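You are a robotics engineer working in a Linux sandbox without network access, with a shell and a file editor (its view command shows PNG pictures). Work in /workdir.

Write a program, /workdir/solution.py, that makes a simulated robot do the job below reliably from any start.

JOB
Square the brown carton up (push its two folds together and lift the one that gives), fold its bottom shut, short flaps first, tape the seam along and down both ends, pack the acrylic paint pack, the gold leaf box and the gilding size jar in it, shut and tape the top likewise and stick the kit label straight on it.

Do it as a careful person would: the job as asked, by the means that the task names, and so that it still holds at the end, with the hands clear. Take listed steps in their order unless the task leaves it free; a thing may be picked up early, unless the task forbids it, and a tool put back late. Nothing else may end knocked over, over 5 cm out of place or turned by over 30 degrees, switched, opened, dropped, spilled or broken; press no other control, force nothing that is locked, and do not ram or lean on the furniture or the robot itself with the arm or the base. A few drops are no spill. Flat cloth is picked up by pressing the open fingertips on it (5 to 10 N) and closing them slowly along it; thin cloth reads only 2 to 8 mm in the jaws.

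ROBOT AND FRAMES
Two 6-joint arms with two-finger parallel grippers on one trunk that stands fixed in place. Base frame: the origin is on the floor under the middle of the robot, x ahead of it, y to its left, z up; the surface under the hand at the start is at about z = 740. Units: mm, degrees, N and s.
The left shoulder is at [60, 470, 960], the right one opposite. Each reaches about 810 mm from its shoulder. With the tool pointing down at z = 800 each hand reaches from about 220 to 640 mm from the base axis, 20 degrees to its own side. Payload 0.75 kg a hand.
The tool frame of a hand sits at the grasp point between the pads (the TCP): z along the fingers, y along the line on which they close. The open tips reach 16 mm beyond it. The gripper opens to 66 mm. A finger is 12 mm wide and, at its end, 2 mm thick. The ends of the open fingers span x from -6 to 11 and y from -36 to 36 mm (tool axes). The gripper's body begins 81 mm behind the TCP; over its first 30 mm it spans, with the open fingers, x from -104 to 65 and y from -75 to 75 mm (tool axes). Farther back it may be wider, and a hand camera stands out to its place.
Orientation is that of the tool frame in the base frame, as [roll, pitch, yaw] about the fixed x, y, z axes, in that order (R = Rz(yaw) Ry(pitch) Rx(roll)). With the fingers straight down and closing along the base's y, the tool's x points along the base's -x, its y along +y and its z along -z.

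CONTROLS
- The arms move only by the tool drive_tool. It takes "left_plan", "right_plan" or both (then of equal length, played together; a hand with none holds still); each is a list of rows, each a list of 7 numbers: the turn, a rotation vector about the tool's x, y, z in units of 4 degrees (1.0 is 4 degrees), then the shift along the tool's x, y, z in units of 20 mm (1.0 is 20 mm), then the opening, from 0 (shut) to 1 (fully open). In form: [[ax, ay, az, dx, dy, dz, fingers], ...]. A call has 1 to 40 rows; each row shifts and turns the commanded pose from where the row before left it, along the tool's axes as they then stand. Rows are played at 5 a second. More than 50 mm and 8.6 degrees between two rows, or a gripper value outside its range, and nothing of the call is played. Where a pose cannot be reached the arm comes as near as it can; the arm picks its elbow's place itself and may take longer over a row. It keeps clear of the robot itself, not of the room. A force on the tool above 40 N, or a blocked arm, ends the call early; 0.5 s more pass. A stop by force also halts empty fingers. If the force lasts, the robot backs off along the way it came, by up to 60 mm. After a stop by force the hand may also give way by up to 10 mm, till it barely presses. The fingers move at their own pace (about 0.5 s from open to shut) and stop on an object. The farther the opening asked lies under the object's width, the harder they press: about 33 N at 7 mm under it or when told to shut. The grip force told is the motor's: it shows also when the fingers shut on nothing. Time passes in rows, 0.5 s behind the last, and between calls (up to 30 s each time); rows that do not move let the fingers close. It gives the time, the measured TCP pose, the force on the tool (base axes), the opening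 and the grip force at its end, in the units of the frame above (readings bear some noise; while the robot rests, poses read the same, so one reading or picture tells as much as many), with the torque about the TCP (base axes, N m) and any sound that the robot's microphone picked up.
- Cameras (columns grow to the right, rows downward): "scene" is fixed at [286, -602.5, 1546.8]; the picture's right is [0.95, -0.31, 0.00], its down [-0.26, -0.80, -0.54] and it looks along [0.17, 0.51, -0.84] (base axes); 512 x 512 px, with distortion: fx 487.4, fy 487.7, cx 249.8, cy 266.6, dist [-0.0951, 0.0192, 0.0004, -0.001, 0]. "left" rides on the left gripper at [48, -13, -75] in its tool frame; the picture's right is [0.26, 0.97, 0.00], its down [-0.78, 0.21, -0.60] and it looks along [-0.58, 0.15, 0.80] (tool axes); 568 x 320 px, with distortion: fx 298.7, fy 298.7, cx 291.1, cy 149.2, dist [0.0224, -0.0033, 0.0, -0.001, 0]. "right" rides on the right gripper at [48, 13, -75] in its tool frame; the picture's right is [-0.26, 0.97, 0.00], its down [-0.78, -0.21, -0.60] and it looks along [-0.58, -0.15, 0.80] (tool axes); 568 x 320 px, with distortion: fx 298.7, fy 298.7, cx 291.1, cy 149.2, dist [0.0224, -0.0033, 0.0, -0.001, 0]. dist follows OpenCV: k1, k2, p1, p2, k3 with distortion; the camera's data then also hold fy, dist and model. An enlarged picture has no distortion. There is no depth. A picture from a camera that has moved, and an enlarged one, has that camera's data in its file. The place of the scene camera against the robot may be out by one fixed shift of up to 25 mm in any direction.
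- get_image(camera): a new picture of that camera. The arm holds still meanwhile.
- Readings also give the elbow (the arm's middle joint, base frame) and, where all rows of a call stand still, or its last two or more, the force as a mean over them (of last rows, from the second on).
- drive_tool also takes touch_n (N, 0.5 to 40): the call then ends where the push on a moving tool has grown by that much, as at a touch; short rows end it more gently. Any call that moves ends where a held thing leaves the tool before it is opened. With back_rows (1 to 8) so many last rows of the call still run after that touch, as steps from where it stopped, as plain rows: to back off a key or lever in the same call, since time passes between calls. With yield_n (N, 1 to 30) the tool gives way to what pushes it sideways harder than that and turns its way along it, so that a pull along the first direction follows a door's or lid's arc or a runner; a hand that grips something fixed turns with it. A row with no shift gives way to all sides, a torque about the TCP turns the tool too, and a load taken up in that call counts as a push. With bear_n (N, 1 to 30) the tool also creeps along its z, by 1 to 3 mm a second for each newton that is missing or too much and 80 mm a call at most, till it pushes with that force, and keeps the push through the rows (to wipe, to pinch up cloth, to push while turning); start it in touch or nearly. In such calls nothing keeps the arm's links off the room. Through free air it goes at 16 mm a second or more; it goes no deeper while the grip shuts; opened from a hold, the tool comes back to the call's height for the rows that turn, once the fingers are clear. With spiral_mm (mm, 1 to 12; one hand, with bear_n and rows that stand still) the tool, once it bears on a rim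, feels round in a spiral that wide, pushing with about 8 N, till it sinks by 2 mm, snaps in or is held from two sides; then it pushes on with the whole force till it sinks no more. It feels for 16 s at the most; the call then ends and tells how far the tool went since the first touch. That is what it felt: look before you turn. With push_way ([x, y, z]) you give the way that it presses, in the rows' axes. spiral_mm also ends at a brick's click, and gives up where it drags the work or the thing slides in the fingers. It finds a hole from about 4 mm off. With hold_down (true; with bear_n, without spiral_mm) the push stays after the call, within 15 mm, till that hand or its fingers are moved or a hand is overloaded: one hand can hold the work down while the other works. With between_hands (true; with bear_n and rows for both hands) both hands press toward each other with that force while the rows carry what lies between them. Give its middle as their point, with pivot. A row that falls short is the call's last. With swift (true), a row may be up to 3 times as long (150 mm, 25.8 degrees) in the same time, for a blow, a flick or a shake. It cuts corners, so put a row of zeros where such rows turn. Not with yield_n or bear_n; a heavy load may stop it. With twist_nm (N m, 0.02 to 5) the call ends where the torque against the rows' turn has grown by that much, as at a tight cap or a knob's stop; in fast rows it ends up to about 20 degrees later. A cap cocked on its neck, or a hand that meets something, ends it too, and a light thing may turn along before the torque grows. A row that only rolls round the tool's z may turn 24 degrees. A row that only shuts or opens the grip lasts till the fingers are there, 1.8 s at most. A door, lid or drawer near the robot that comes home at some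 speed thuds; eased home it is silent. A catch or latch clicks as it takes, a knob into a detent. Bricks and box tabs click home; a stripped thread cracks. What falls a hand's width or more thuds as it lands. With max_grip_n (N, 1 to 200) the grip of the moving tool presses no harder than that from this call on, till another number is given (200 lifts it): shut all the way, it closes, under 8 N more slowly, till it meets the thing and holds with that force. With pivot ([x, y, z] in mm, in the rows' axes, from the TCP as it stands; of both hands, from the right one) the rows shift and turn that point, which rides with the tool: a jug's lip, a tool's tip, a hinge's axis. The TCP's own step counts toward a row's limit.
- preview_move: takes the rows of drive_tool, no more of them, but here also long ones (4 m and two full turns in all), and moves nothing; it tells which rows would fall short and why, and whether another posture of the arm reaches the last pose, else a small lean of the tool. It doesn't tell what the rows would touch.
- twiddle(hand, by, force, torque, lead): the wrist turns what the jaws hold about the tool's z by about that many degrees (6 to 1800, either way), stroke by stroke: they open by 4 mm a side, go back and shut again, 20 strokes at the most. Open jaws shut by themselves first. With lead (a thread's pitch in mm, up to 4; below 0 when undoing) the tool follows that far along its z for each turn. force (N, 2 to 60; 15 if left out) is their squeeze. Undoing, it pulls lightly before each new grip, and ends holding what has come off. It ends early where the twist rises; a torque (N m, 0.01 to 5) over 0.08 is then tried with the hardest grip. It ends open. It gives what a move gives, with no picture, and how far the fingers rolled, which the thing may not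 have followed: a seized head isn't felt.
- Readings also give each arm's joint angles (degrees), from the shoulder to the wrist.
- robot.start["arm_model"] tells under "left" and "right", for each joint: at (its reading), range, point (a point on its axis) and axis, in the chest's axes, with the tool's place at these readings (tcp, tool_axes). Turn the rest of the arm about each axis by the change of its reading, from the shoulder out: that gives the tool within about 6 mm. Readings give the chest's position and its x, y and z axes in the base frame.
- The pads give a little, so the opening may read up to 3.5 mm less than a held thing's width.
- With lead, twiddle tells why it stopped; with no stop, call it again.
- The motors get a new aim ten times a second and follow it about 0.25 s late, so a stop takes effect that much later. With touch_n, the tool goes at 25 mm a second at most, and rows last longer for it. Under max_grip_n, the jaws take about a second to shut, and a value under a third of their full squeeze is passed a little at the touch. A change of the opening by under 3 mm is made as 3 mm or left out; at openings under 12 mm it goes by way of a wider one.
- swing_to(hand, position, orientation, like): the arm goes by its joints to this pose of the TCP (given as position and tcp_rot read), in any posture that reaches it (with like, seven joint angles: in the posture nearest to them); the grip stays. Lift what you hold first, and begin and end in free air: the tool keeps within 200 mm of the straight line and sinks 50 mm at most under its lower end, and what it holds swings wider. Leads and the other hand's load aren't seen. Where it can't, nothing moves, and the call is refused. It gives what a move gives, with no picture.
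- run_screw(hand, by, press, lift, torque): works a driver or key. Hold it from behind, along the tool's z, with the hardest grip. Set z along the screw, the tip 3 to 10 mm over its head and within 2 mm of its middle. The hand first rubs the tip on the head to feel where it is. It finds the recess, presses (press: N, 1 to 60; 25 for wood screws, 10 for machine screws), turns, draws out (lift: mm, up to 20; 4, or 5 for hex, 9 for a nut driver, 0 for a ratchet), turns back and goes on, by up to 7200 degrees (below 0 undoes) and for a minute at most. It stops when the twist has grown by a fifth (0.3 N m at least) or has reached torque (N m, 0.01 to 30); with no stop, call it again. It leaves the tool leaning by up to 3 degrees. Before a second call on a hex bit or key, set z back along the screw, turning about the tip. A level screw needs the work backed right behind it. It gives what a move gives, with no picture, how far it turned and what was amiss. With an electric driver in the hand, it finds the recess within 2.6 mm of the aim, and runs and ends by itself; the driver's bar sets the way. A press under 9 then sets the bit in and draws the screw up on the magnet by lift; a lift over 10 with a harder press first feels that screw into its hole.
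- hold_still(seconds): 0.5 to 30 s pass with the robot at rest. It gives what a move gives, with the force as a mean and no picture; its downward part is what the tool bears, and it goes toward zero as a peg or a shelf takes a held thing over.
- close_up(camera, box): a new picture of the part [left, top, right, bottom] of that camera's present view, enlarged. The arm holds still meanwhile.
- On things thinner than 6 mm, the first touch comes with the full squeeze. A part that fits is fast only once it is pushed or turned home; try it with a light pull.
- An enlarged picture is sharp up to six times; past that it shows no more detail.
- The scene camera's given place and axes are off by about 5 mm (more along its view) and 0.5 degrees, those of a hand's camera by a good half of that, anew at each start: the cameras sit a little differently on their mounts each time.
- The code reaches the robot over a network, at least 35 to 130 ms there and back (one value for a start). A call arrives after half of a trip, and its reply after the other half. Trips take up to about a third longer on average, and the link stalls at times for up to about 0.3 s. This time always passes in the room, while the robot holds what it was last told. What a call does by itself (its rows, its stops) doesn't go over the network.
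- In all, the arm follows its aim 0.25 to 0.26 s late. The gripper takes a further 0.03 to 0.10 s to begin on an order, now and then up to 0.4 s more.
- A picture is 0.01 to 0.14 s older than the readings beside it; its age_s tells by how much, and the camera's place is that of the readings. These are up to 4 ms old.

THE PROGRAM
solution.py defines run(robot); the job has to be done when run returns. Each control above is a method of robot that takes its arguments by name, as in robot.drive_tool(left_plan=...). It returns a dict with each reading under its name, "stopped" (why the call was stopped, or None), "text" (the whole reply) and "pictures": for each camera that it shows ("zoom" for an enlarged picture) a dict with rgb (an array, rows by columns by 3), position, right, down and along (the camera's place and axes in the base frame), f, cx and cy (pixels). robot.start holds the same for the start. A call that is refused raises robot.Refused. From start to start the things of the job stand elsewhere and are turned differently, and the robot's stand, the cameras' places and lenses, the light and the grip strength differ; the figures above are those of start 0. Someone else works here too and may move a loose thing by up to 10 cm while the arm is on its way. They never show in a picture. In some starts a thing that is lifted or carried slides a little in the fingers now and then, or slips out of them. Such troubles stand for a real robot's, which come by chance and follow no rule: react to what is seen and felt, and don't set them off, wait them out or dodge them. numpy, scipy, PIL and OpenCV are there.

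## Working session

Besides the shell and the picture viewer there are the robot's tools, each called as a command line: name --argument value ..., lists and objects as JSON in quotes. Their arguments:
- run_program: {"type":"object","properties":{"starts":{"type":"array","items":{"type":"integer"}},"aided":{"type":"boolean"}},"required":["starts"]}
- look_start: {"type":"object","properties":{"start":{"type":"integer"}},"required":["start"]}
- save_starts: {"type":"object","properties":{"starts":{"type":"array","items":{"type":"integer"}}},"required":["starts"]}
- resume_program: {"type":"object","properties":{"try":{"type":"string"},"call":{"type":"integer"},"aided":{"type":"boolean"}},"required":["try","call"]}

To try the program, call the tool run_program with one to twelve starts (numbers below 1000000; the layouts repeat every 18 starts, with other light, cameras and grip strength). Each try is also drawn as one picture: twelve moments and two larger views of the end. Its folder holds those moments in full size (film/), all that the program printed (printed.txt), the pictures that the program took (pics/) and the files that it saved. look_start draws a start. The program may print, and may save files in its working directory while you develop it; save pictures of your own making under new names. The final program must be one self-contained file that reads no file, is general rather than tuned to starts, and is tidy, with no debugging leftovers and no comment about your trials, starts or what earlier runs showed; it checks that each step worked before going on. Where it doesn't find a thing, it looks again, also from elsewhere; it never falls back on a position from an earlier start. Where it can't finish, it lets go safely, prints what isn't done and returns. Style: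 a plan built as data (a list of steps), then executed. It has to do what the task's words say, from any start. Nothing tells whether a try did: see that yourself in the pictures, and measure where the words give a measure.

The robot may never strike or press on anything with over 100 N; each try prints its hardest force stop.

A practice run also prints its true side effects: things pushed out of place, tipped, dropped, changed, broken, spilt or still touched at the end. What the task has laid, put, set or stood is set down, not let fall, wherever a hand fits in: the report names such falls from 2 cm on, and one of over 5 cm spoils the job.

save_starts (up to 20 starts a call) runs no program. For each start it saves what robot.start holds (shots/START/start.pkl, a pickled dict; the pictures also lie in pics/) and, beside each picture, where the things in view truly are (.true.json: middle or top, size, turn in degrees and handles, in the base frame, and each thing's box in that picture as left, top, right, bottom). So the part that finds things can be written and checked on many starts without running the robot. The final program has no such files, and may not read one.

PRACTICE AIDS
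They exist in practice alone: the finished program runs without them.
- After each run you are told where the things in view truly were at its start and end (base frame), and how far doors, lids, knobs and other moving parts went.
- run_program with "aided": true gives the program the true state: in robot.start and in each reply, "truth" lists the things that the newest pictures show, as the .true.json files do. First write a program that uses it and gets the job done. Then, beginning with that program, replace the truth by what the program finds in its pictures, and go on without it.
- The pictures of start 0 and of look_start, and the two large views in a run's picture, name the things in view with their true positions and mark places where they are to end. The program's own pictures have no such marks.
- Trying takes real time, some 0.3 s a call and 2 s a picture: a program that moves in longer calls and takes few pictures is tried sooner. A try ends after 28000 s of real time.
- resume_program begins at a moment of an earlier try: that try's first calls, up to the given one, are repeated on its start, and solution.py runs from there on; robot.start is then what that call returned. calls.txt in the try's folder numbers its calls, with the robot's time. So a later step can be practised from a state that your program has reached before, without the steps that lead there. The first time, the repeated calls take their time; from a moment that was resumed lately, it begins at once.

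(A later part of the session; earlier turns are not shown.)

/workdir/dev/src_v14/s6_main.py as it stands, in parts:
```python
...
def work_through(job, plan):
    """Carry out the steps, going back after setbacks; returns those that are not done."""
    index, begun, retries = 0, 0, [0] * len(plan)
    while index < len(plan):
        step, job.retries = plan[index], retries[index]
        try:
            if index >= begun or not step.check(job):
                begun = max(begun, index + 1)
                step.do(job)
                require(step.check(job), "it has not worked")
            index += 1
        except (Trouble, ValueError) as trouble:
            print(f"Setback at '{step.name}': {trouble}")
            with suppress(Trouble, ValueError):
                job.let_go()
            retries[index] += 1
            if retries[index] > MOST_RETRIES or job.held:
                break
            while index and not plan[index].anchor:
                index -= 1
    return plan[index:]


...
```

```bash
cd /workdir; sed -n 600,972p src/s5_steps.py
```

```text
    job.rig.wait(8)
    job.play("leave", right)


# ---------------------------------------------------------------------------- flaps

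SHORT_REST, SPREAD, SPREAD_REST = 76.0, -70.0, -32.0        # angles of the flaps
HARDEST = 200       # squeeze


def short_flap_move(job, carton):
    """Each hand pushes its short flap in and well past flat, so that it stays nearly flat."""
    way = ((15, 60, 0), (30, 60, 1), (45, 60, 2), (60, 58, 2), (75, 55, 3),
           (90, 52, 3), (105, 48, 4), (120, 44, 4), (130, 42, 5))

    def legs(end, dip):
        first = min(carton.flaps[0, LEFT if end > 0 else RIGHT], SPREAD_REST * carton.stands_on_bottom)

        def key(angle, radius, force=0, out=0, up=0, rows=1):
            flap = carton.pose @ shift(end * LENGTH / 2, 15, SHORT_HINGE) @ rot_y(-end * angle)
            done = np.clip((angle - 30) / 80, 0, 1)
            pose = carton.pose @ rot_x(-5 * done) @ aim(90 + 90 * end, dip + (64 - dip) * done, 90 * end)
            pose[:3, 3] = place(flap, (end * (5.5 + out), 0, radius)) + up * Z
            return Key(pose, 0, -end * force * flap[:3, 0], rows=rows)

        return {"near": [key(first, 60, out=25 - first, up=40), key(first, 60, out=22)],
                "fold": [key(*point, rows=3) for point in ((first, 60), (first / 2, 60), *way)],
                "leave": [key(angle, radius, out=3, rows=2) for angle, radius, _ in way[:3:-1]]
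                + [key(45, 60, out=70)]}

    room = work_room(job.scene)
    return Move(tuple(best_track(arm, (legs(arm.side, dip) for dip in (40, 50, 58)), room)
                      for arm in job.rig.arms))


def fold_short_flaps(job):
    carton = job.scene.carton
    move = job.reach(carton, lambda: short_flap_move(job, carton), "fold the short flaps")
    job.play("fold", *move.tracks)
    job.scene.carton = carton.with_flaps((LEFT, RIGHT), SHORT_REST)
    job.rig.wait(20)
    job.play("leave", *move.tracks)


def top_of(carton):
    return carton.pose @ shift(z=LONG_HINGE)


# How steeply a hand takes a flap, and which way up. A steep hand on the near flap would bar the far one.
FLAP_STYLES = list(itertools.product((28, 45, 60), (180, 0)))
NEAR_STYLES = list(itertools.product((28, 20, 33), (0, 180)))


def flap_grip(pose, side, angle, pitch, roll):
    """The hand on a long flap's side edge: on the near flap from the left (side 1) or on the far
    one from the right (side -1)."""
    return (pose @ shift(0, side * WIDTH / 2, LONG_HINGE) @ rot_x(side * angle)
            @ shift(side * 84, side * CARD / 2, 52) @ aim(90 + 90 * side, pitch, roll))


def long_flap_legs(carton, side, last, pitch, roll, from_above):
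    first = carton.flaps[0, NEAR if side > 0 else FAR]

    def key(angle, grip, out=0, up=0, **how):
        return Key(shift(z=up) @ flap_grip(carton.pose, side, angle, pitch, roll) @ back(out), grip, **how)

    return {"near": [key(first, .5, *((0, off - 5) if from_above else (off, 0))) for off in (55, 40)],
            "in": [key(first, .5, pace=10)],
            "shut": [key(first, 0), key(first, 0, rows=5)],
            "fold": [key(angle, 0) for angle in np.linspace(first, last, 18)[1:]],
            "leave": [key(last, .22, rows=3), key(last, .22, 55)]}


def closing_move(job, carton):
    """Tracks to hold the short flaps, fold the near and the far flap and cover both."""
    top, room = top_of(carton), work_room(job.scene)

    def holding(up, press=0, dip=90, **how):
        return Key(top @ shift(0, -25, up) @ aim(-90, dip), 1, -press * Z, **how)

    def covering(across, up, press=0, grip=1, rows=4):
        """Pressing draws the fingertips back, which would tip the carton."""
        return Key(top @ shift(62 - press / 3.5, across, up) @ aim(168, 48), grip, -press * Z, rows=rows)

    above = holding(100, dip=72)
    hold = {"near": [above, holding(35)], "press": [holding(-9, 2, pace=8)],
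            "leave": [holding(35, pace=15), above]}
    cover = {"near": [covering(10, 100), covering(10, 75, rows=1)],
             "catch": [covering(10, 52), covering(10, 38, 1), covering(8, 27, 2, .94)],
             "press": [covering(6, 12, 5, .84), covering(3, 6, 14, .76), covering(0, 9, 32, .76, 5)]}
    near, far = (first_fair(Track(arm, long_flap_legs(carton, arm.side, last, *style, from_above), room)
                            for style in styles for from_above in (False, True))
                 for arm, last, styles in ((job.left, 76, NEAR_STYLES), (job.right, 66, FLAP_STYLES)))
    return Move((Track(job.right, hold, room), near, far, Track(job.left, cover, room)))


def check_pinch(*arms):
    require(all(1 < arm.width < 6 for arm in arms), "the jaws have missed a flap")


def fold_long_flaps(job):
    """The left hand stays on the flaps, which would spring open without it."""
    scene = job.scene

    def fold(track, wall, angle):
        job.play("in", track)
        job.play("shut", track, max_grip_n=HARDEST)
        check_pinch(track.arm)
        job.play("fold", track)
        scene.carton = scene.carton.with_flaps([wall], angle)

    def plan():
        """Long flaps that lean in already keep the short ones down."""
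        tracks = closing_move(job, scene.carton).tracks
        return Move(tracks[1:] if scene.carton.flaps[0, [NEAR, FAR]].max() > 25 else tracks)

    def anew(index):
        """Folding shifts the carton, so each further track is planned after a glance."""
        job.eyes.update(scene.carton)
        track = feasible(closing_move(job, scene.carton).tracks[index], "fold the long flaps", AT_A_PINCH)
        job.approach(track)
        return track

    *holds, near, _, _ = job.reach(scene.carton, plan, "fold the long flaps").tracks
    job.holds_flaps = True
    for hold in holds:
        job.play("press", hold)
    fold(near, NEAR, 76)
    scene.carton = scene.carton.with_flaps((LEFT, RIGHT), 88)
    for hold in holds:
        job.play("leave", hold)
    far = anew(2)
    fold(far, FAR, 66)
    job.play("leave", near)
    scene.carton = scene.carton.with_flaps([NEAR], SPRUNG)
    cover = anew(3)
    job.play("catch", cover)
    job.play("leave", far)
    job.play("press", cover)
    scene.carton = scene.carton.with_flaps(range(4), 90)


def cover_flaps(job):
    """Set the left hand on flaps that are shut."""
    cover = feasible(closing_move(job, job.scene.carton).tracks[-1], "hold the flaps down")
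    job.approach(cover)
    job.play("catch", cover)
    job.play("press", cover)


def spread_move(job, carton, walls):
    """The hands push two opposite flaps outward from within, one against the other."""
    angles = np.linspace(0, SPREAD, 8)

    def legs(side, wall, dip, roll):
        def key(angle, force=0, off=0, up=0, **how):
            flap = carton.with_flaps([wall], angle).boxes()[3 * wall + 1].pose
            pose = carton.pose @ aim(90 + 90 * side, dip, roll)
            pose[:3, 3] = place(flap, (0, CARD / 2 + 6 + off, 15)) + up * Z
            return Key(pose, 0, -force * flap[:3, 1], **how)

        clear = 14 + FLAP * sin(max(0, carton.flaps[0, wall]))
        return {"near": [key(0, off=clear, up=70), key(0, off=clear)],
                "spread": [key(angle, min(7, -angle / 7), rows=3) for angle in angles],
                "leave": [key(angle, off=3, rows=2) for angle in angles[:2:-1]]
                + [key(angles[3], off=12, up=70)]}

    room = work_room(job.scene)
    styles = ((62, 0), (62, 180)) if NEAR in walls else ((78, 90), (78, -90))
    return Move(tuple(best_track(arm, (legs(arm.side, wall, *style) for style in styles), room)
                      for arm, wall in zip(job.rig.arms, walls)),
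                tuple(carton.with_flaps(walls, angle) for angle in angles[::2])).heeding(room)


def spread_flaps(job, walls):
    carton = job.scene.carton
    move = job.reach(carton, lambda: spread_move(job, carton, walls), "spread the flaps")
    job.play("spread", *move.tracks)
    job.scene.carton = carton.with_flaps(walls, SPREAD_REST)
    job.rig.wait(5)
    job.play("leave", *move.tracks)


# ---------------------------------------------------------------------------- taping

# Angles between fingers and handle: for taping, and once the gun has sagged against the palm.
GUN_DIPS, SAGGED_DIP = (45.0, 50.0, 55.0), 33.0
TAB = 36.0      # how far down each end the roller goes


def gun_grip(dip):
    """The hand in the gun's frame. The pads' middle is on the handle's axis, or else the gun
    would swivel whenever it yields in the jaws."""
    return shift(-40, -18, 0) @ aim(0, dip, 180) @ shift(z=PADS)


def gun_grasp(arm, dip):
    sagged, gun = invert(gun_grip(SAGGED_DIP)), invert(gun_grip(dip))
    load = Load(np.vstack([place_balls(each, GUN_BALLS) for each in (sagged, gun)]),
                GUN_WEIGHT, place(gun, (5, -10, 0)), place(gun, ROLLER))
    return Grasp(arm, gun_grip(dip), 21.8, .55, HARDEST, load)


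def stroke_legs(carton, dip, bite):
    """The gun's nose is laid against the near wall, which undoes any sag. The roller then goes up
    the right end, along the seam and down the left end, and the gun tips forward to cut the tape.

    The gun yields in the jaws, so the roller is aimed `bite` deep into the ends; at the left end,
    the yielding takes it lower and nearer than it is aimed.
    """
    top, corner = top_of(carton) @ shift(z=CARD / 2), LENGTH / 2 + CARD
    side, grip, sag = corner + ROLLER_RADIUS, gun_grip(dip), 3.2 * (dip - SAGGED_DIP)

    def key(along, up, slant, push=0, press=0, across=0, aside=0, **how):
        gun = top @ shift(along, across, up) @ rot_y(-slant) @ rot_x(-90) @ shift(*-ROLLER)
        return Key(gun @ grip, 0, top[:3, :3] @ (push, -aside, -press), **how)

    def seating(off, up=-20, along=-80, **how):
        return key(along, up, -85, across=WIDTH / 2 + CARD + GUN_HEIGHT + ROLLER[2] + off, **how)

    def left_end(slant, push=5, away=-bite):
        blade = (rot_y(-slant) @ rot_x(-90))[0, :3] @ (BLADE - ROLLER)
        up = np.interp(slant, (-155, -120), (18, 10)) - TAB
        return key(corner + max(ROLLER_RADIUS, -blade) + away, up, slant, -push, across=-6, pace=3)

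    rising = bite + 5 - side
    return {
        "near": [seating(sag + 20, 30), seating(sag + 12)],
        "seat": [seating(0, aside=1, pace=6), seating(0, aside=1, rows=3)],
        "round": [seating(20), seating(20, along=-side - 35), key(-side - 35, -30, -85, across=40),
                  key(-side - 20, -TAB, -85)],
        "start": [key(-side, -TAB, -85, pace=6), key(rising, -TAB, -85, 8, rows=6),
                  key(rising, -6, -90, 8, pace=4)]
        + [key(along - corner, up, -90, push, press, rows=2) for along, up, push, press in (
            (0, 8, 3, 0), (1, 18, 2, 0), (3, 28, 1, 0), (16, 26, 0, 0), (25, 15, 0, 8))],
        "roll": [key(-50, ROLLER_RADIUS, -89, 1, 8, pace=6), key(0, ROLLER_RADIUS, -94, 0, 8, pace=8)],
        "finish": [key(30, ROLLER_RADIUS, -95, 2, 8, pace=8)]
        + [key(*point, pace=4) for point in (
            (corner - 4, ROLLER_RADIUS, -130, 2, 5), (corner + 8, 11, -136, 2, 4), (side + 6, 2, -142, 1, 2),
            (side + 4, -6, -146, 0, 2), (side - bite, -10, -155, -5, 2, -6))]
        + [left_end(slant) for slant in range(-155, -117, 3)],
        "leave": [left_end(-118, 0, 40)._replace(pace=8), key(side + 45, 20, -115)]}


def stroke_move(job, carton):
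    scene = job.scene

    def option(dip):
        grasp = gun_grasp(job.right, dip)
        load = replace(grasp.load, balls=place_balls(invert(grasp.pose), GUN_BALLS))
        return Move((Track(job.right, stroke_legs(carton, dip, 7 + 3 * (job.retries % 2)),
                           scene.room(scene.carton, scene.gun, *scene.items), load=load),), grasp=grasp), dip

    return best_of(map(option, GUN_DIPS), lambda pair: min(2 * pair[0].spare, AMPLE))


def steadying_track(job, carton):
    """The left hand holds the carton down, off to the side where the gun will pass."""
    def legs(toward, dip):
        def key(up, press=0, **how):
            return Key(top_of(carton) @ shift(60, -58, up) @ aim(toward, dip), 0, -press * Z, **how)

        return {"near": [key(40), key(30)], "press": [key(9), key(9, 26, rows=5)],
                "leave": [key(9, rows=3), key(40)]}

    return first_fair(Track(job.left, legs(*style), work_room(job.scene))
                      for style in ((122, 37), (130, 37), (138, 39), (140, 46)))


def sealing_move(job, carton):
    """All that it still takes to shut and tape the carton where it stands, to rate the place."""
    *folding, cover = closing_move(job, carton).tracks
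    tracks, shut = (cover,), carton
    if carton.flaps[0].min() < 70:
        tracks += (*folding, *short_flap_move(job, carton).tracks)
        shut = carton.at(shift(5, 15) @ carton.pose @ rot_z(-5))
    if Move(tracks).spare > 0:
        tracks += (steadying_track(job, shut), *stroke_move(job, shut)[0].tracks)
    return Move(tracks, (carton,)).heeding(work_room(job.scene))


def tape_shows(job):
    """Whether tape shows along the seam and down both ends; each hand looks from its own end."""
    top, end = top_of(job.scene.carton), LENGTH / 2 + CARD
    stations = [*itertools.product((end, -end), (-12, -30)), *((x, CARD / 2) for x in range(-90, 91, 36))]
    points = place(top, [(x, y + dy, z) for x, z in stations for y in (0, -52, 52)
                         for dy in (-5, 0, 5)]).reshape(-1, 3, 3, 3)
    (along, up), found = np.transpose(stations), np.zeros(len(stations), bool)
    for arm in job.rig.arms:
        own = arm.side * along > 0
        for picture in job.eyes.inspect(arm, place(top, (arm.side * end, 0, -15)), top[:3, :3] @ (arm.side, 0, .7)):
            warmth = picture.warmth(points).mean(-1)
            found |= (own | (up > 0)) & (warmth[:, 0] > np.fmax(warmth[:, 1], warmth[:, 2]) + .12)
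            if found[own].all():
                break
    return found.all()


def take_gun(job, most):
    """Pick up the gun with at most that angle between fingers and handle."""
    gun = job.scene.gun

    def option(dip):
        grasp = gun_grasp(job.right, dip)
        handle = shift(*origin(grasp.pose))
        askew = (gun.pose @ handle @ rot_z(turn) @ invert(handle) for turn in (0, 6, -6, 12, -12))
        return Move((pick_track(grasp, askew, job.scene.room(gun), 100),), grasp=grasp)

    move = job.reach(gun, lambda: best_of(map(option, (most, 44, 41))), "take the tape gun", hands=1)
    job.pick_up(gun, move.grasp, move.tracks[0])


def tape_seam(job):
    scene, arm = job.scene, job.right
    if job.left.is_free:
        cover_flaps(job)
        job.eyes.update(scene.carton)
    move, dip = stroke_move(job, scene.carton)
    stroke, grip = feasible(move, "tape the seam").tracks[0], move.grasp.pose
    planned_for = scene.carton.pose

    def corrected(end):
        """The stroke, moved by as much as the gun has slid in the jaws and that end of the carton has
        shifted. A small slide is hard to measure and counts for less."""
        job.check_hold()
        job.eyes.update(scene.carton)
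        roller = place(job.eyes.in_hand(scene.gun, arm, grip).thing.pose, ROLLER)
        slide = roller - place(arm.pose @ invert(grip), ROLLER)
        require(np.linalg.norm(slide) < 40, "the tape gun sits askew in the jaws")
        spot, trust = end * LENGTH / 2 * X, np.clip(np.linalg.norm(slide) / 20, .5, 1)
        return stroke.shifted(place(scene.carton.pose, spot) - place(planned_for, spot) - trust * slide)

    take_gun(job, dip)
    job.approach(stroke)
    job.check_hold()
    job.play("seat", stroke)
    job.play("round", stroke)
    job.rig.settle(arm)
    start = corrected(-1)
    job.play("start", start)
    job.play("roll", start)
    if np.linalg.norm(arm.miss) > 20:
        job.rig.play(start["roll"].reversed())
        raise Trouble("the tape gun has caught on a flap")
    job.holds_flaps = False
    job.draw_back(job.left)
    steady = feasible(steadying_track(job, scene.carton), "hold the carton", AT_A_PINCH)
    job.approach(steady)
    job.play("press", steady)
    finish = corrected(1)
    job.play("finish", finish)
    job.play("leave", finish)
    job.put_back()
    job.play("leave", steady)


def return_gun(job):
    """A gun that has slipped out of the hand is taken back to its place."""
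    if job.scene.gun.name in job.homes:
        take_gun(job, GUN_DIPS[-1])
        job.put_back()


def tow_to_sealing(job):
    """While spread flaps bar the carton's ends, it is drawn along by its long flaps."""
    carton, mover = job.scene.carton, lift_move
    if carton.flaps[0, [LEFT, RIGHT]].min() < -12:
        carton, mover = carton.with_flaps((NEAR, FAR), -8), tow_move
    relocate(job, mover, [carton.moved_to(*p) for p in sealing_places(job.scene)], sealing_move,
             "shut and tape the carton")


# ---------------------------------------------------------------------------- the items
```

```bash
cd /workdir; ls runs/115_start3009/pics/*.png | xargs -n1 basename | awk -F_ '$1>=300 && $1<=420' | tr '\n' ' '; echo; awk '{print $1,$2,$4}' runs/115_start3009/calls.txt | sed -n 300,420p | awk '{printf "%s:%s:%s ", $1,$2,substr($3,1,5)}'; cat dev/sheet.py
```

```text
300_zoom.png 301_left.png 302_right.png 311_zoom.png 312_left.png 313_right.png 326_zoom.png 327_left.png 328_right.png 330_right.png 331_zoom.png 334_zoom.png 335_left.png 336_right.png 340_zoom.png 341_left.png 342_right.png 361_zoom.png 362_left.png 364_right.png 365_zoom.png 367_left.png 369_left.png 371_right.png 374_right.png 375_scene.png 377_left.png 379_left.png 381_right.png 383_right.png 384_scene.png 386_left.png 388_left.png 390_right.png 392_left.png 393_scene.png 394_zoom.png 395_left.png 397_left.png 399_right.png 400_zoom.png 405_zoom.png 406_left.png 407_right.png 413_zoom.png 414_left.png 415_right.png 
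300:622.7:drive 301:623.4:drive 302:624.2:drive 303:624.2:close 304:624.4:get_i 305:624.5:get_i 306:626.1:drive 307:628.5:drive 308:630.4:drive 309:638.4:drive 310:639.7:drive 311:640.6:drive 312:641.5:drive 313:642.2:drive 314:643.1:drive 315:646.0:drive 316:649.2:drive 317:649.9:drive 318:650.7:drive 319:651.4:drive 320:652.4:drive 321:654.6:drive 322:656.5:drive 323:656.6:close 324:656.7:get_i 325:660.7:drive 326:660.7:get_i 327:660.9:close 328:666.2:drive 329:666.3:get_i 330:668.4:drive 331:668.4:get_i 332:670.5:drive 333:670.5:get_i 334:673.3:drive 335:673.4:get_i 336:673.5:get_i 337:676.0:drive 338:676.1:get_i 339:678.7:drive 340:678.7:get_i 341:682.7:drive 342:682.8:get_i 343:686.0:drive 344:686.0:get_i 345:686.1:get_i 346:689.9:drive 347:690.0:get_i 348:692.9:drive 349:692.9:get_i 350:695.3:drive 351:695.3:get_i 352:698.2:drive 353:698.3:get_i 354:698.5:get_i 355:700.9:close 356:701.1:get_i 357:703.6:drive 358:703.6:get_i 359:706.5:drive 360:706.5:get_i 361:706.6:close 362:716.6:drive 363:717.8:swing 364:721.2:drive 365:727.0:drive 366:727.0:close 367:727.2:get_i 368:727.4:get_i 369:729.0:drive 370:729.8:drive 371:730.6:drive 372:731.3:drive 373:732.1:drive 374:732.1:close 375:732.3:get_i 376:732.4:get_i 377:734.5:drive 378:737.7:drive 379:738.4:drive 380:740.6:drive 381:740.7:close 382:740.8:get_i 383:741.0:get_i 384:746.3:drive 385:747.5:swing 386:750.2:drive 387:750.3:get_i 388:753.9:drive 389:754.0:get_i 390:754.1:close 391:758.7:close 392:758.9:get_i 393:759.0:get_i 394:764.4:drive 395:764.5:get_i 396:765.6:drive 397:765.7:get_i 398:765.8:close 399:770.4:close 400:770.6:get_i 401:770.7:get_i 402:779.6:drive 403:780.8:swing 404:783.6:drive 405:790.8:drive 406:790.8:close 407:791.0:get_i 408:791.1:get_i 409:792.4:drive 410:793.1:drive 411:793.9:drive 412:794.6:drive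 413:795.4:drive 414:795.5:close 415:795.6:get_i 416:795.7:get_i 417:797.6:drive 418:799.5:drive 419:803.5:drive 420:803.5:close #!/usr/bin/env python3
"""sheet.py out cols cellw files... : contact sheet"""
import sys,cv2,numpy as np,os
out,cols,w=sys.argv[1],int(sys.argv[2]),int(sys.argv[3]); fs=sys.argv[4:]
ims=[]
for f in fs:
    im=cv2.imread(f); s=w/im.shape[1]; im=cv2.resize(im,None,fx=s,fy=s,interpolation=cv2.INTER_AREA if s<1 else cv2.INTER_CUBIC)
    cv2.putText(im,os.path.basename(f)[:-4],(4,14),0,0.5,(0,255,255),1); ims.append(im)
rows=[]
for i in range(0,len(ims),cols):
    r=ims[i:i+cols]; h=max(x.shape[0] for x in r); c=np.zeros((h,w*cols,3),np.uint8)
    for j,x in enumerate(r): c[:x.shape[0],j*w:j*w+min(w,x.shape[1])]=x[:,:w]
    rows.append(c)
cv2.imwrite('/workdir/v/'+out+'.jpg',np.vstack(rows),[1,90])
```

```bash
cd /workdir; P=runs/115_start3009/pics; python dev/sheet.py a 3 560 $P/334_zoom.png $P/336_right.png $P/340_zoom.png $P/342_right.png $P/361_zoom.png $P/362_left.png $P/364_right.png $P/365_zoom.png $P/371_right.png $P/374_right.png $P/375_scene.png $P/381_right.png
```

```text
(no output)
```

View /workdir/v/a.jpg

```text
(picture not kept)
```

```bash
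cd /workdir; grep -l "has slipped" runs/*/printed.txt | while read f; do echo "$f: $(grep -c slipped $f) $(grep 'has slipped' $f | sed 's/Setback at//' | sort | uniq | tr '\n' '|') notdone=$(grep -c 'Not done' $f)"; done; echo; for r in 105 106 107 108 109 110 111 112 113 114 115; do echo -n "$r:$(ls -d runs/${r}_* 2>/dev/null | wc -l) "; done; echo; cat runs/11[1-5]_*/printed.txt | grep Setback | sort | uniq -c | sort -rn
```

```text
runs/093_start72/printed.txt: 1  'push its folds together and lift the one that gives': a finger has slipped off its fold| notdone=0
runs/093_start76/printed.txt: 1  'push its folds together and lift the one that gives': a finger has slipped off its fold| notdone=0
runs/093_start77/printed.txt: 1  'push its folds together and lift the one that gives': a finger has slipped off its fold| notdone=0
runs/115_start3009/printed.txt: 1  'tape the bottom': the tape gun has slipped| notdone=18

105:1 106:1 107:12 108:1 109:1 110:12 111:12 112:12 113:12 114:12 115:12 
      6 Setback at 'make room for the label': no room or reach to get at the label
      6 Setback at 'fold the short top flaps': it has not worked
      6 Setback at 'fold the long bottom flaps': the jaws have missed a flap
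      4 Setback at 'pack the acrylic paint pack': the acrylic paint pack does not stay in one place
      3 Setback at 'tape the bottom': it has not worked
      3 Setback at 'pack the gold leaf box': the jaws have missed the gold leaf box
      3 Setback at 'pack the gold leaf box': cannot find the gold leaf box
      2 Setback at 'stand it top up': it has not worked
      2 Setback at 'square the carton up': no room or reach to square the carton
      2 Setback at 'make room for the label': a move was stopped: stopped in row 13 (left hand): the force on the tool passed its limit at 40 N (the readings are from after the stop); the commanded pose is now the measured one
      2 Setback at 'lay the flat carton ready': the hand does not get round the acrylic paint pack
      2 Setback at 'draw it over for taping': it has not worked
      1 Setback at 'tape the bottom': the tape gun has slipped
      1 Setback at 'tape the bottom': cannot find the tape gun
      1 Setback at 'tape the bottom': a move was stopped: stopped in row 6 (right hand): the held thing left the tool; the commanded pose is now the measured one
      1 Setback at 'stand it top up': the hand does not get round the acrylic paint pack
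      1 Setback at 'square the carton up': it has not worked
      1 Setback at 'pack the gold leaf box': a move was stopped: stopped in row 4 (left hand): the force on the tool passed its limit at 48 N (the readings are from after the stop); the commanded pose is now the measured one
      1 Setback at 'pack the acrylic paint pack': the hand does not get round the acrylic paint pack
      1 Setback at 'pack the acrylic paint pack': a move was stopped: stopped in row 6 (left hand): the held thing left the tool; the commanded pose is now the measured one
      1 Setback at 'make room for the label': a move was stopped: stopped in row 1 (left hand): the force on the tool passed its limit at 45 N (the readings are from after the stop); the commanded pose is now the measured one
      1 Setback at 'lay the flat carton ready': the hand does not get round the gilding size jar
      1 Setback at 'fold the long bottom flaps': it has not worked
      1 Setback at 'draw it over for taping': the jaws have missed a flap
```

```bash
cd /workdir; P=runs/115_start3009/pics; ls $P/*.png | xargs -n1 basename | awk -F_ '$1>=420 && $1<=680' | tr '\n' ' '; echo; awk '{print $1,$2,$4}' runs/115_start3009/calls.txt | sed -n 420,620p | awk '{printf "%s:%s:%s ", $1,$2,substr($3,1,5)}'
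```

```text
421_zoom.png 422_left.png 423_right.png 427_left.png 429_right.png 430_zoom.png 431_zoom.png 432_left.png 433_right.png 435_left.png 437_right.png 438_zoom.png 439_zoom.png 440_left.png 441_right.png 447_zoom.png 448_left.png 449_right.png 455_zoom.png 456_left.png 457_right.png 461_zoom.png 462_left.png 463_right.png 474_zoom.png 475_left.png 476_right.png 487_zoom.png 488_left.png 489_right.png 491_right.png 492_zoom.png 493_zoom.png 494_left.png 495_right.png 496_zoom.png 497_left.png 498_right.png 500_right.png 501_zoom.png 503_right.png 505_right.png 506_scene.png 508_right.png 510_right.png 511_scene.png 513_right.png 514_scene.png 517_zoom.png 518_left.png 520_left.png 522_right.png 523_zoom.png 524_zoom.png 525_left.png 526_right.png 528_left.png 530_right.png 531_zoom.png 532_zoom.png 533_left.png 534_right.png 540_zoom.png 541_left.png 542_right.png 548_zoom.png 549_left.png 550_right.png 554_zoom.png 555_left.png 556_right.png 563_zoom.png 564_left.png 565_right.png 577_zoom.png 578_left.png 579_right.png 581_right.png 582_zoom.png 585_zoom.png 586_left.png 587_right.png 588_zoom.png 589_left.png 590_right.png 592_left.png 594_right.png 595_zoom.png 596_zoom.png 598_left.png 599_right.png 600_zoom.png 601_left.png 602_right.png 607_zoom.png 608_left.png 609_right.png 613_zoom.png 614_left.png 615_right.png 619_zoom.png 620_left.png 621_right.png 630_zoom.png 631_left.png 632_right.png 636_zoom.png 637_left.png 638_right.png 644_zoom.png 645_left.png 646_right.png 652_zoom.png 653_left.png 654_right.png 658_left.png 660_right.png 661_zoom.png 662_zoom.png 663_left.png 664_right.png 666_left.png 668_right.png 669_zoom.png 670_zoom.png 672_left.png 673_right.png 674_zoom.png 675_left.png 676_right.png 
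420:803.5:close 421:803.7:get_i 422:803.8:get_i 423:805.2:drive 424:806.1:drive 425:806.9:drive 426:807.6:drive 427:808.4:drive 428:809.1:drive 429:810.5:drive 430:812.4:drive 431:816.4:drive 432:818.4:drive 433:818.4:close 434:818.6:get_i 435:818.7:get_i 436:827.2:drive 437:828.4:swing 438:832.6:drive 439:834.3:drive 440:835.1:drive 441:835.8:drive 442:838.8:drive 443:840.7:drive 444:843.9:drive 445:844.0:close 446:844.1:get_i 447:844.3:get_i 448:850.9:drive 449:850.9:get_i 450:851.0:close 451:853.1:close 452:853.3:get_i 453:853.4:get_i 454:857.0:close 455:857.1:get_i 456:857.3:get_i 457:860.4:drive 458:860.4:get_i 459:860.6:close 460:862.8:drive 461:862.9:get_i 462:865.3:drive 463:865.3:get_i 464:865.5:get_i 465:869.0:drive 466:869.1:get_i 467:872.0:drive 468:872.1:get_i 469:872.2:get_i 470:875.7:drive 471:875.7:get_i 472:876.0:get_i 473:879.0:drive 474:881.0:drive 475:881.0:close 476:881.2:get_i 477:890.8:drive 478:890.9:get_i 479:894.6:drive 480:894.6:get_i 481:894.8:close 482:899.2:close 483:899.4:get_i 484:899.5:get_i 485:904.8:drive 486:904.9:get_i 487:906.1:drive 488:906.1:get_i 489:906.3:close 490:911.1:close 491:911.2:get_i 492:911.4:get_i 493:920.5:drive 494:921.7:swing 495:924.5:drive 496:928.2:drive 497:928.3:close 498:928.5:get_i 499:928.6:get_i 500:929.9:drive 501:930.7:drive 502:931.4:drive 503:932.2:drive 504:933.0:drive 505:933.0:close 506:933.2:get_i 507:933.4:get_i 508:935.3:drive 509:937.2:drive 510:941.3:drive 511:941.3:close 512:941.5:get_i 513:941.6:get_i 514:943.2:drive 515:944.1:drive 516:945.7:drive 517:947.7:drive 518:951.6:drive 519:953.6:drive 520:953.6:close 521:953.8:get_i 522:953.9:get_i 523:962.1:drive 524:963.3:swing 525:966.5:drive 526:968.2:drive 527:969.0:drive 528:969.8:drive 529:970.6:drive 530:973.7:drive 531:975.8:drive 532:979.0:drive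 533:979.0:close 534:979.2:get_i 535:979.4:get_i 536:985.6:drive 537:985.7:get_i 538:985.9:close 539:992.9:drive 540:994.8:drive 541:994.9:close 542:995.0:get_i 543:995.2:get_i 544:1004.2:close 545:1004.4:get_i 546:1004.5:get_i 547:1015.3:drive 548:1015.4:get_i 549:1016.8:drive 550:1016.8:get_i 551:1017.0:close 552:1026.5:close 553:1026.7:get_i 554:1026.8:get_i 555:1034.8:close 556:1035.0:get_i 557:1035.1:get_i 558:1049.0:drive 559:1050.2:swing 560:1053.3:drive 561:1055.9:drive 562:1056.0:close 563:1056.1:get_i 564:1056.3:get_i 565:1057.7:drive 566:1058.4:drive 567:1059.2:drive 568:1059.2:close 569:1059.4:get_i 570:1059.5:get_i 571:1061.5:drive 572:1063.5:drive 573:1067.4:drive 574:1067.5:close 575:1067.7:get_i 576:1067.8:get_i 577:1069.2:drive 578:1070.1:drive 579:1071.0:drive 580:1071.7:drive 581:1073.3:drive 582:1075.2:drive 583:1077.6:drive 584:1080.0:drive 585:1080.0:close 586:1080.2:get_i 587:1080.4:get_i 588:1094.3:drive 589:1100.9:drive 590:1100.9:close 591:1101.1:get_i 592:1101.3:get_i 593:1103.0:drive 594:1103.8:drive 595:1104.5:drive 596:1105.3:drive 597:1106.0:drive 598:1106.1:close 599:1106.2:get_i 600:1106.4:get_i 601:1108.5:drive 602:1111.7:drive 603:1112.4:drive 604:1113.2:drive 605:1115.4:drive 606:1115.4:close 607:1115.6:get_i 608:1115.7:get_i 609:1122.2:drive 610:1123.4:swing 611:1126.7:drive 612:1126.8:get_i 613:1130.5:drive 614:1130.5:get_i 615:1130.7:close 616:1138.8:close 617:1139.0:get_i 618:1139.1:get_i 619:1149.6:drive 620:1149.7:get_i 
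```

```bash
cd /workdir; P=runs/115_start3009/pics; python dev/sheet.py a 4 420 $P/455_zoom.png $P/461_zoom.png $P/474_zoom.png $P/487_zoom.png  $P/493_zoom.png $P/496_zoom.png $P/540_zoom.png $P/548_zoom.png $P/554_zoom.png $P/563_zoom.png $P/577_zoom.png $P/585_zoom.png $P/613_zoom.png $P/619_zoom.png $P/630_zoom.png $P/636_zoom.png
```

```text
(no output)
```

View /workdir/v/a.jpg

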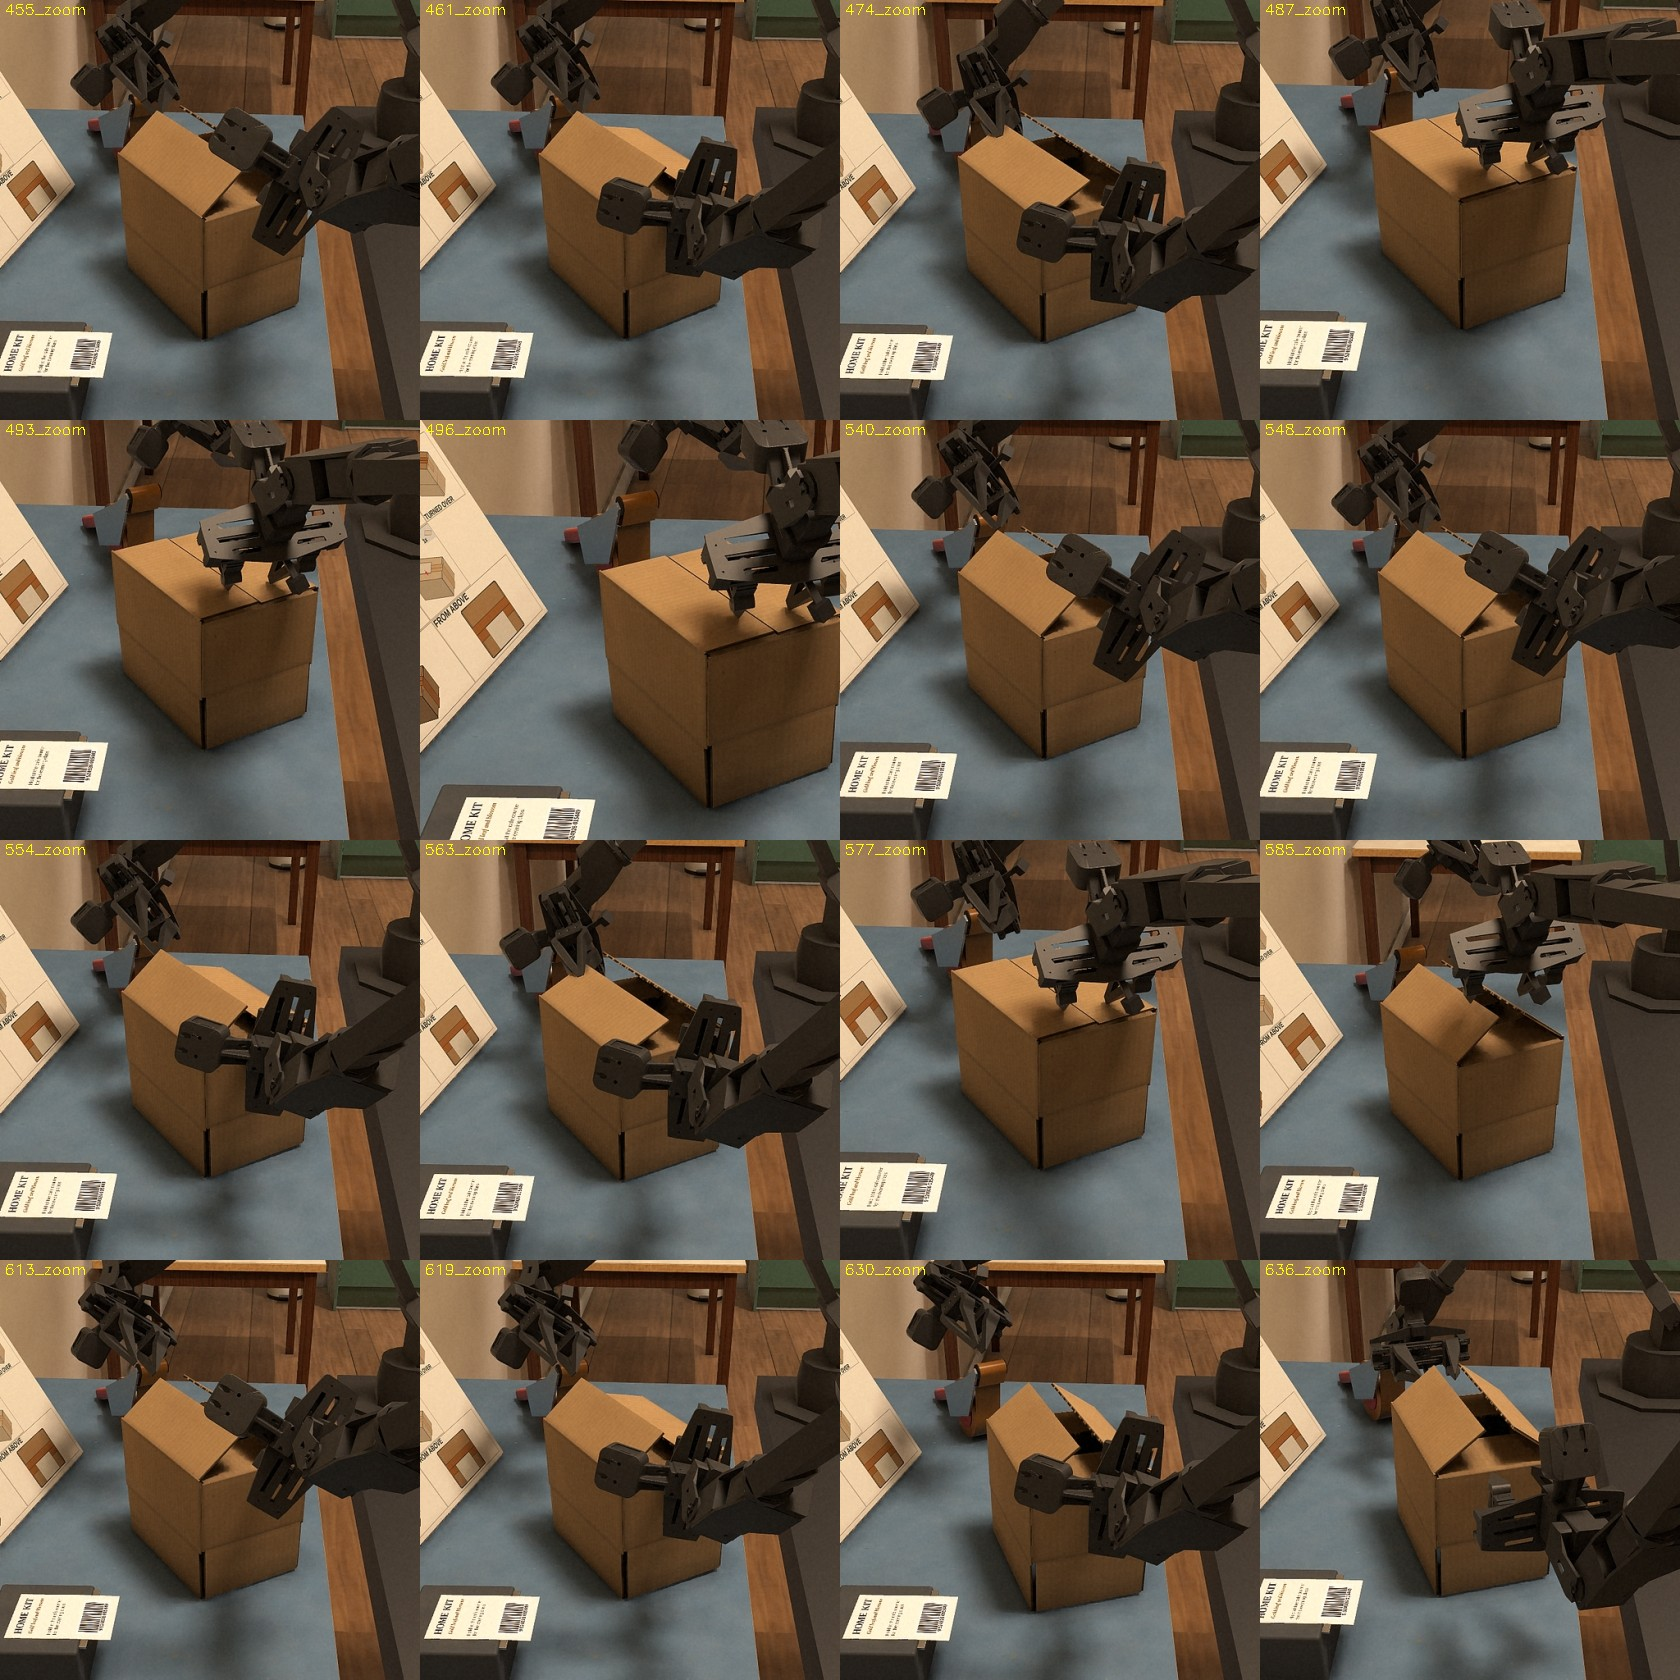

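```bash
cd /workdir; P=runs/115_start3009/pics; ls $P/*.png | xargs -n1 basename | awk -F_ '$1>=676' | tr '\n' ' '; echo;  awk '{print $1,$2,$4}' runs/115_start3009/calls.txt | sed -n 620,860p | awk '{printf "%s:%s ", $1,substr($3,1,1)}'; python - <<'P'
import glob
fs=sorted(glob.glob('/workdir/runs/115_start3009/pics/*_zoom.png'))
print(len(fs))
P
```

```text
676_right.png 681_zoom.png 682_left.png 683_right.png 686_zoom.png 687_left.png 688_right.png 692_zoom.png 693_left.png 694_right.png 703_zoom.png 704_left.png 705_right.png 709_zoom.png 710_left.png 711_right.png 715_zoom.png 716_left.png 717_right.png 721_zoom.png 722_left.png 723_right.png 727_left.png 729_right.png 730_zoom.png 731_zoom.png 732_left.png 733_right.png 735_left.png 737_right.png 738_zoom.png 739_zoom.png 740_left.png 741_right.png 742_zoom.png 743_left.png 744_right.png 750_zoom.png 751_left.png 752_right.png 755_zoom.png 756_left.png 757_right.png 761_zoom.png 762_left.png 763_right.png 770_zoom.png 771_left.png 772_right.png 775_zoom.png 776_left.png 777_right.png 781_zoom.png 782_left.png 783_right.png 788_zoom.png 789_left.png 790_right.png 795_left.png 797_right.png 798_zoom.png 799_zoom.png 800_left.png 801_right.png 803_left.png 805_right.png 806_zoom.png 807_zoom.png 808_left.png 809_right.png 810_zoom.png 811_left.png 812_right.png 817_zoom.png 818_left.png 819_right.png 825_zoom.png 826_left.png 827_right.png 831_zoom.png 832_left.png 833_right.png 841_zoom.png 842_left.png 843_right.png 846_zoom.png 847_left.png 848_right.png 854_zoom.png 855_left.png 856_right.png 863_zoom.png 864_left.png 865_right.png 869_left.png 871_right.png 872_zoom.png 873_zoom.png 874_left.png 875_right.png 878_left.png 880_right.png 881_zoom.png 882_zoom.png 883_left.png 884_right.png 885_zoom.png 886_left.png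 887_right.png 892_zoom.png 893_left.png 894_right.png 897_zoom.png 898_left.png 899_right.png 903_zoom.png 904_left.png 905_right.png 
620:g 621:d 622:g 623:c 624:c 625:g 626:g 627:c 628:g 629:g 630:d 631:s 632:d 633:d 634:c 635:g 636:g 637:d 638:d 639:c 640:g 641:g 642:d 643:d 644:d 645:c 646:g 647:g 648:d 649:d 650:d 651:d 652:d 653:d 654:d 655:d 656:c 657:g 658:g 659:d 660:d 661:c 662:g 663:g 664:d 665:d 666:d 667:c 668:g 669:g 670:d 671:d 672:d 673:c 674:g 675:g 676:d 677:s 678:d 679:g 680:d 681:g 682:c 683:c 684:g 685:g 686:d 687:g 688:d 689:g 690:c 691:c 692:g 693:g 694:c 695:g 696:g 697:d 698:s 699:d 700:d 701:c 702:g 703:g 704:d 705:d 706:c 707:g 708:g 709:d 710:d 711:d 712:c 713:g 714:g 715:d 716:d 717:d 718:d 719:d 720:d 721:c 722:g 723:g 724:d 725:d 726:c 727:g 728:g 729:d 730:d 731:d 732:c 733:g 734:g 735:d 736:d 737:d 738:d 739:c 740:g 741:g 742:d 743:s 744:d 745:g 746:d 747:g 748:c 749:c 750:g 751:g 752:d 753:g 754:d 755:g 756:c 757:c 758:g 759:g 760:c 761:g 762:g 763:d 764:s 765:d 766:d 767:c 768:g 769:g 770:d 771:d 772:d 773:d 774:c 775:g 776:g 777:d 778:d 779:d 780:c 781:g 782:g 783:d 784:d 785:d 786:d 787:d 788:d 789:d 790:c 791:g 792:g 793:d 794:d 795:c 796:g 797:g 798:d 799:d 800:d 801:d 802:d 803:c 804:g 805:g 806:d 807:d 808:d 809:d 810:d 811:d 812:c 813:g 814:g 815:d 816:s 817:d 818:g 819:d 820:g 821:c 822:c 823:g 824:g 825:d 826:g 827:d 828:g 829:c 830:c 831:g 832:g 833:c 834:g 835:g 836:d 837:s 838:d 839:d 840:c 841:g 842:g 843:d 844:d 845:c 846:g 847:g 848:d 849:d 850:d 851:c 852:g 853:g 854:d 855:d 856:d 857:d 858:d 859:d 860:d 121
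```

```bash
cd /workdir; P=runs/115_start3009/pics; python dev/sheet.py a 4 420 $P/619_zoom.png $P/620_left.png $P/621_right.png $P/630_zoom.png $P/631_left.png $P/632_right.png $P/686_zoom.png $P/687_left.png $P/692_zoom.png $P/694_right.png $P/703_zoom.png $P/705_right.png $P/709_zoom.png $P/715_zoom.png $P/717_right.png $P/721_zoom.png $P/897_zoom.png $P/898_left.png $P/903_zoom.png $P/905_right.png
```

```text
(no output)
```

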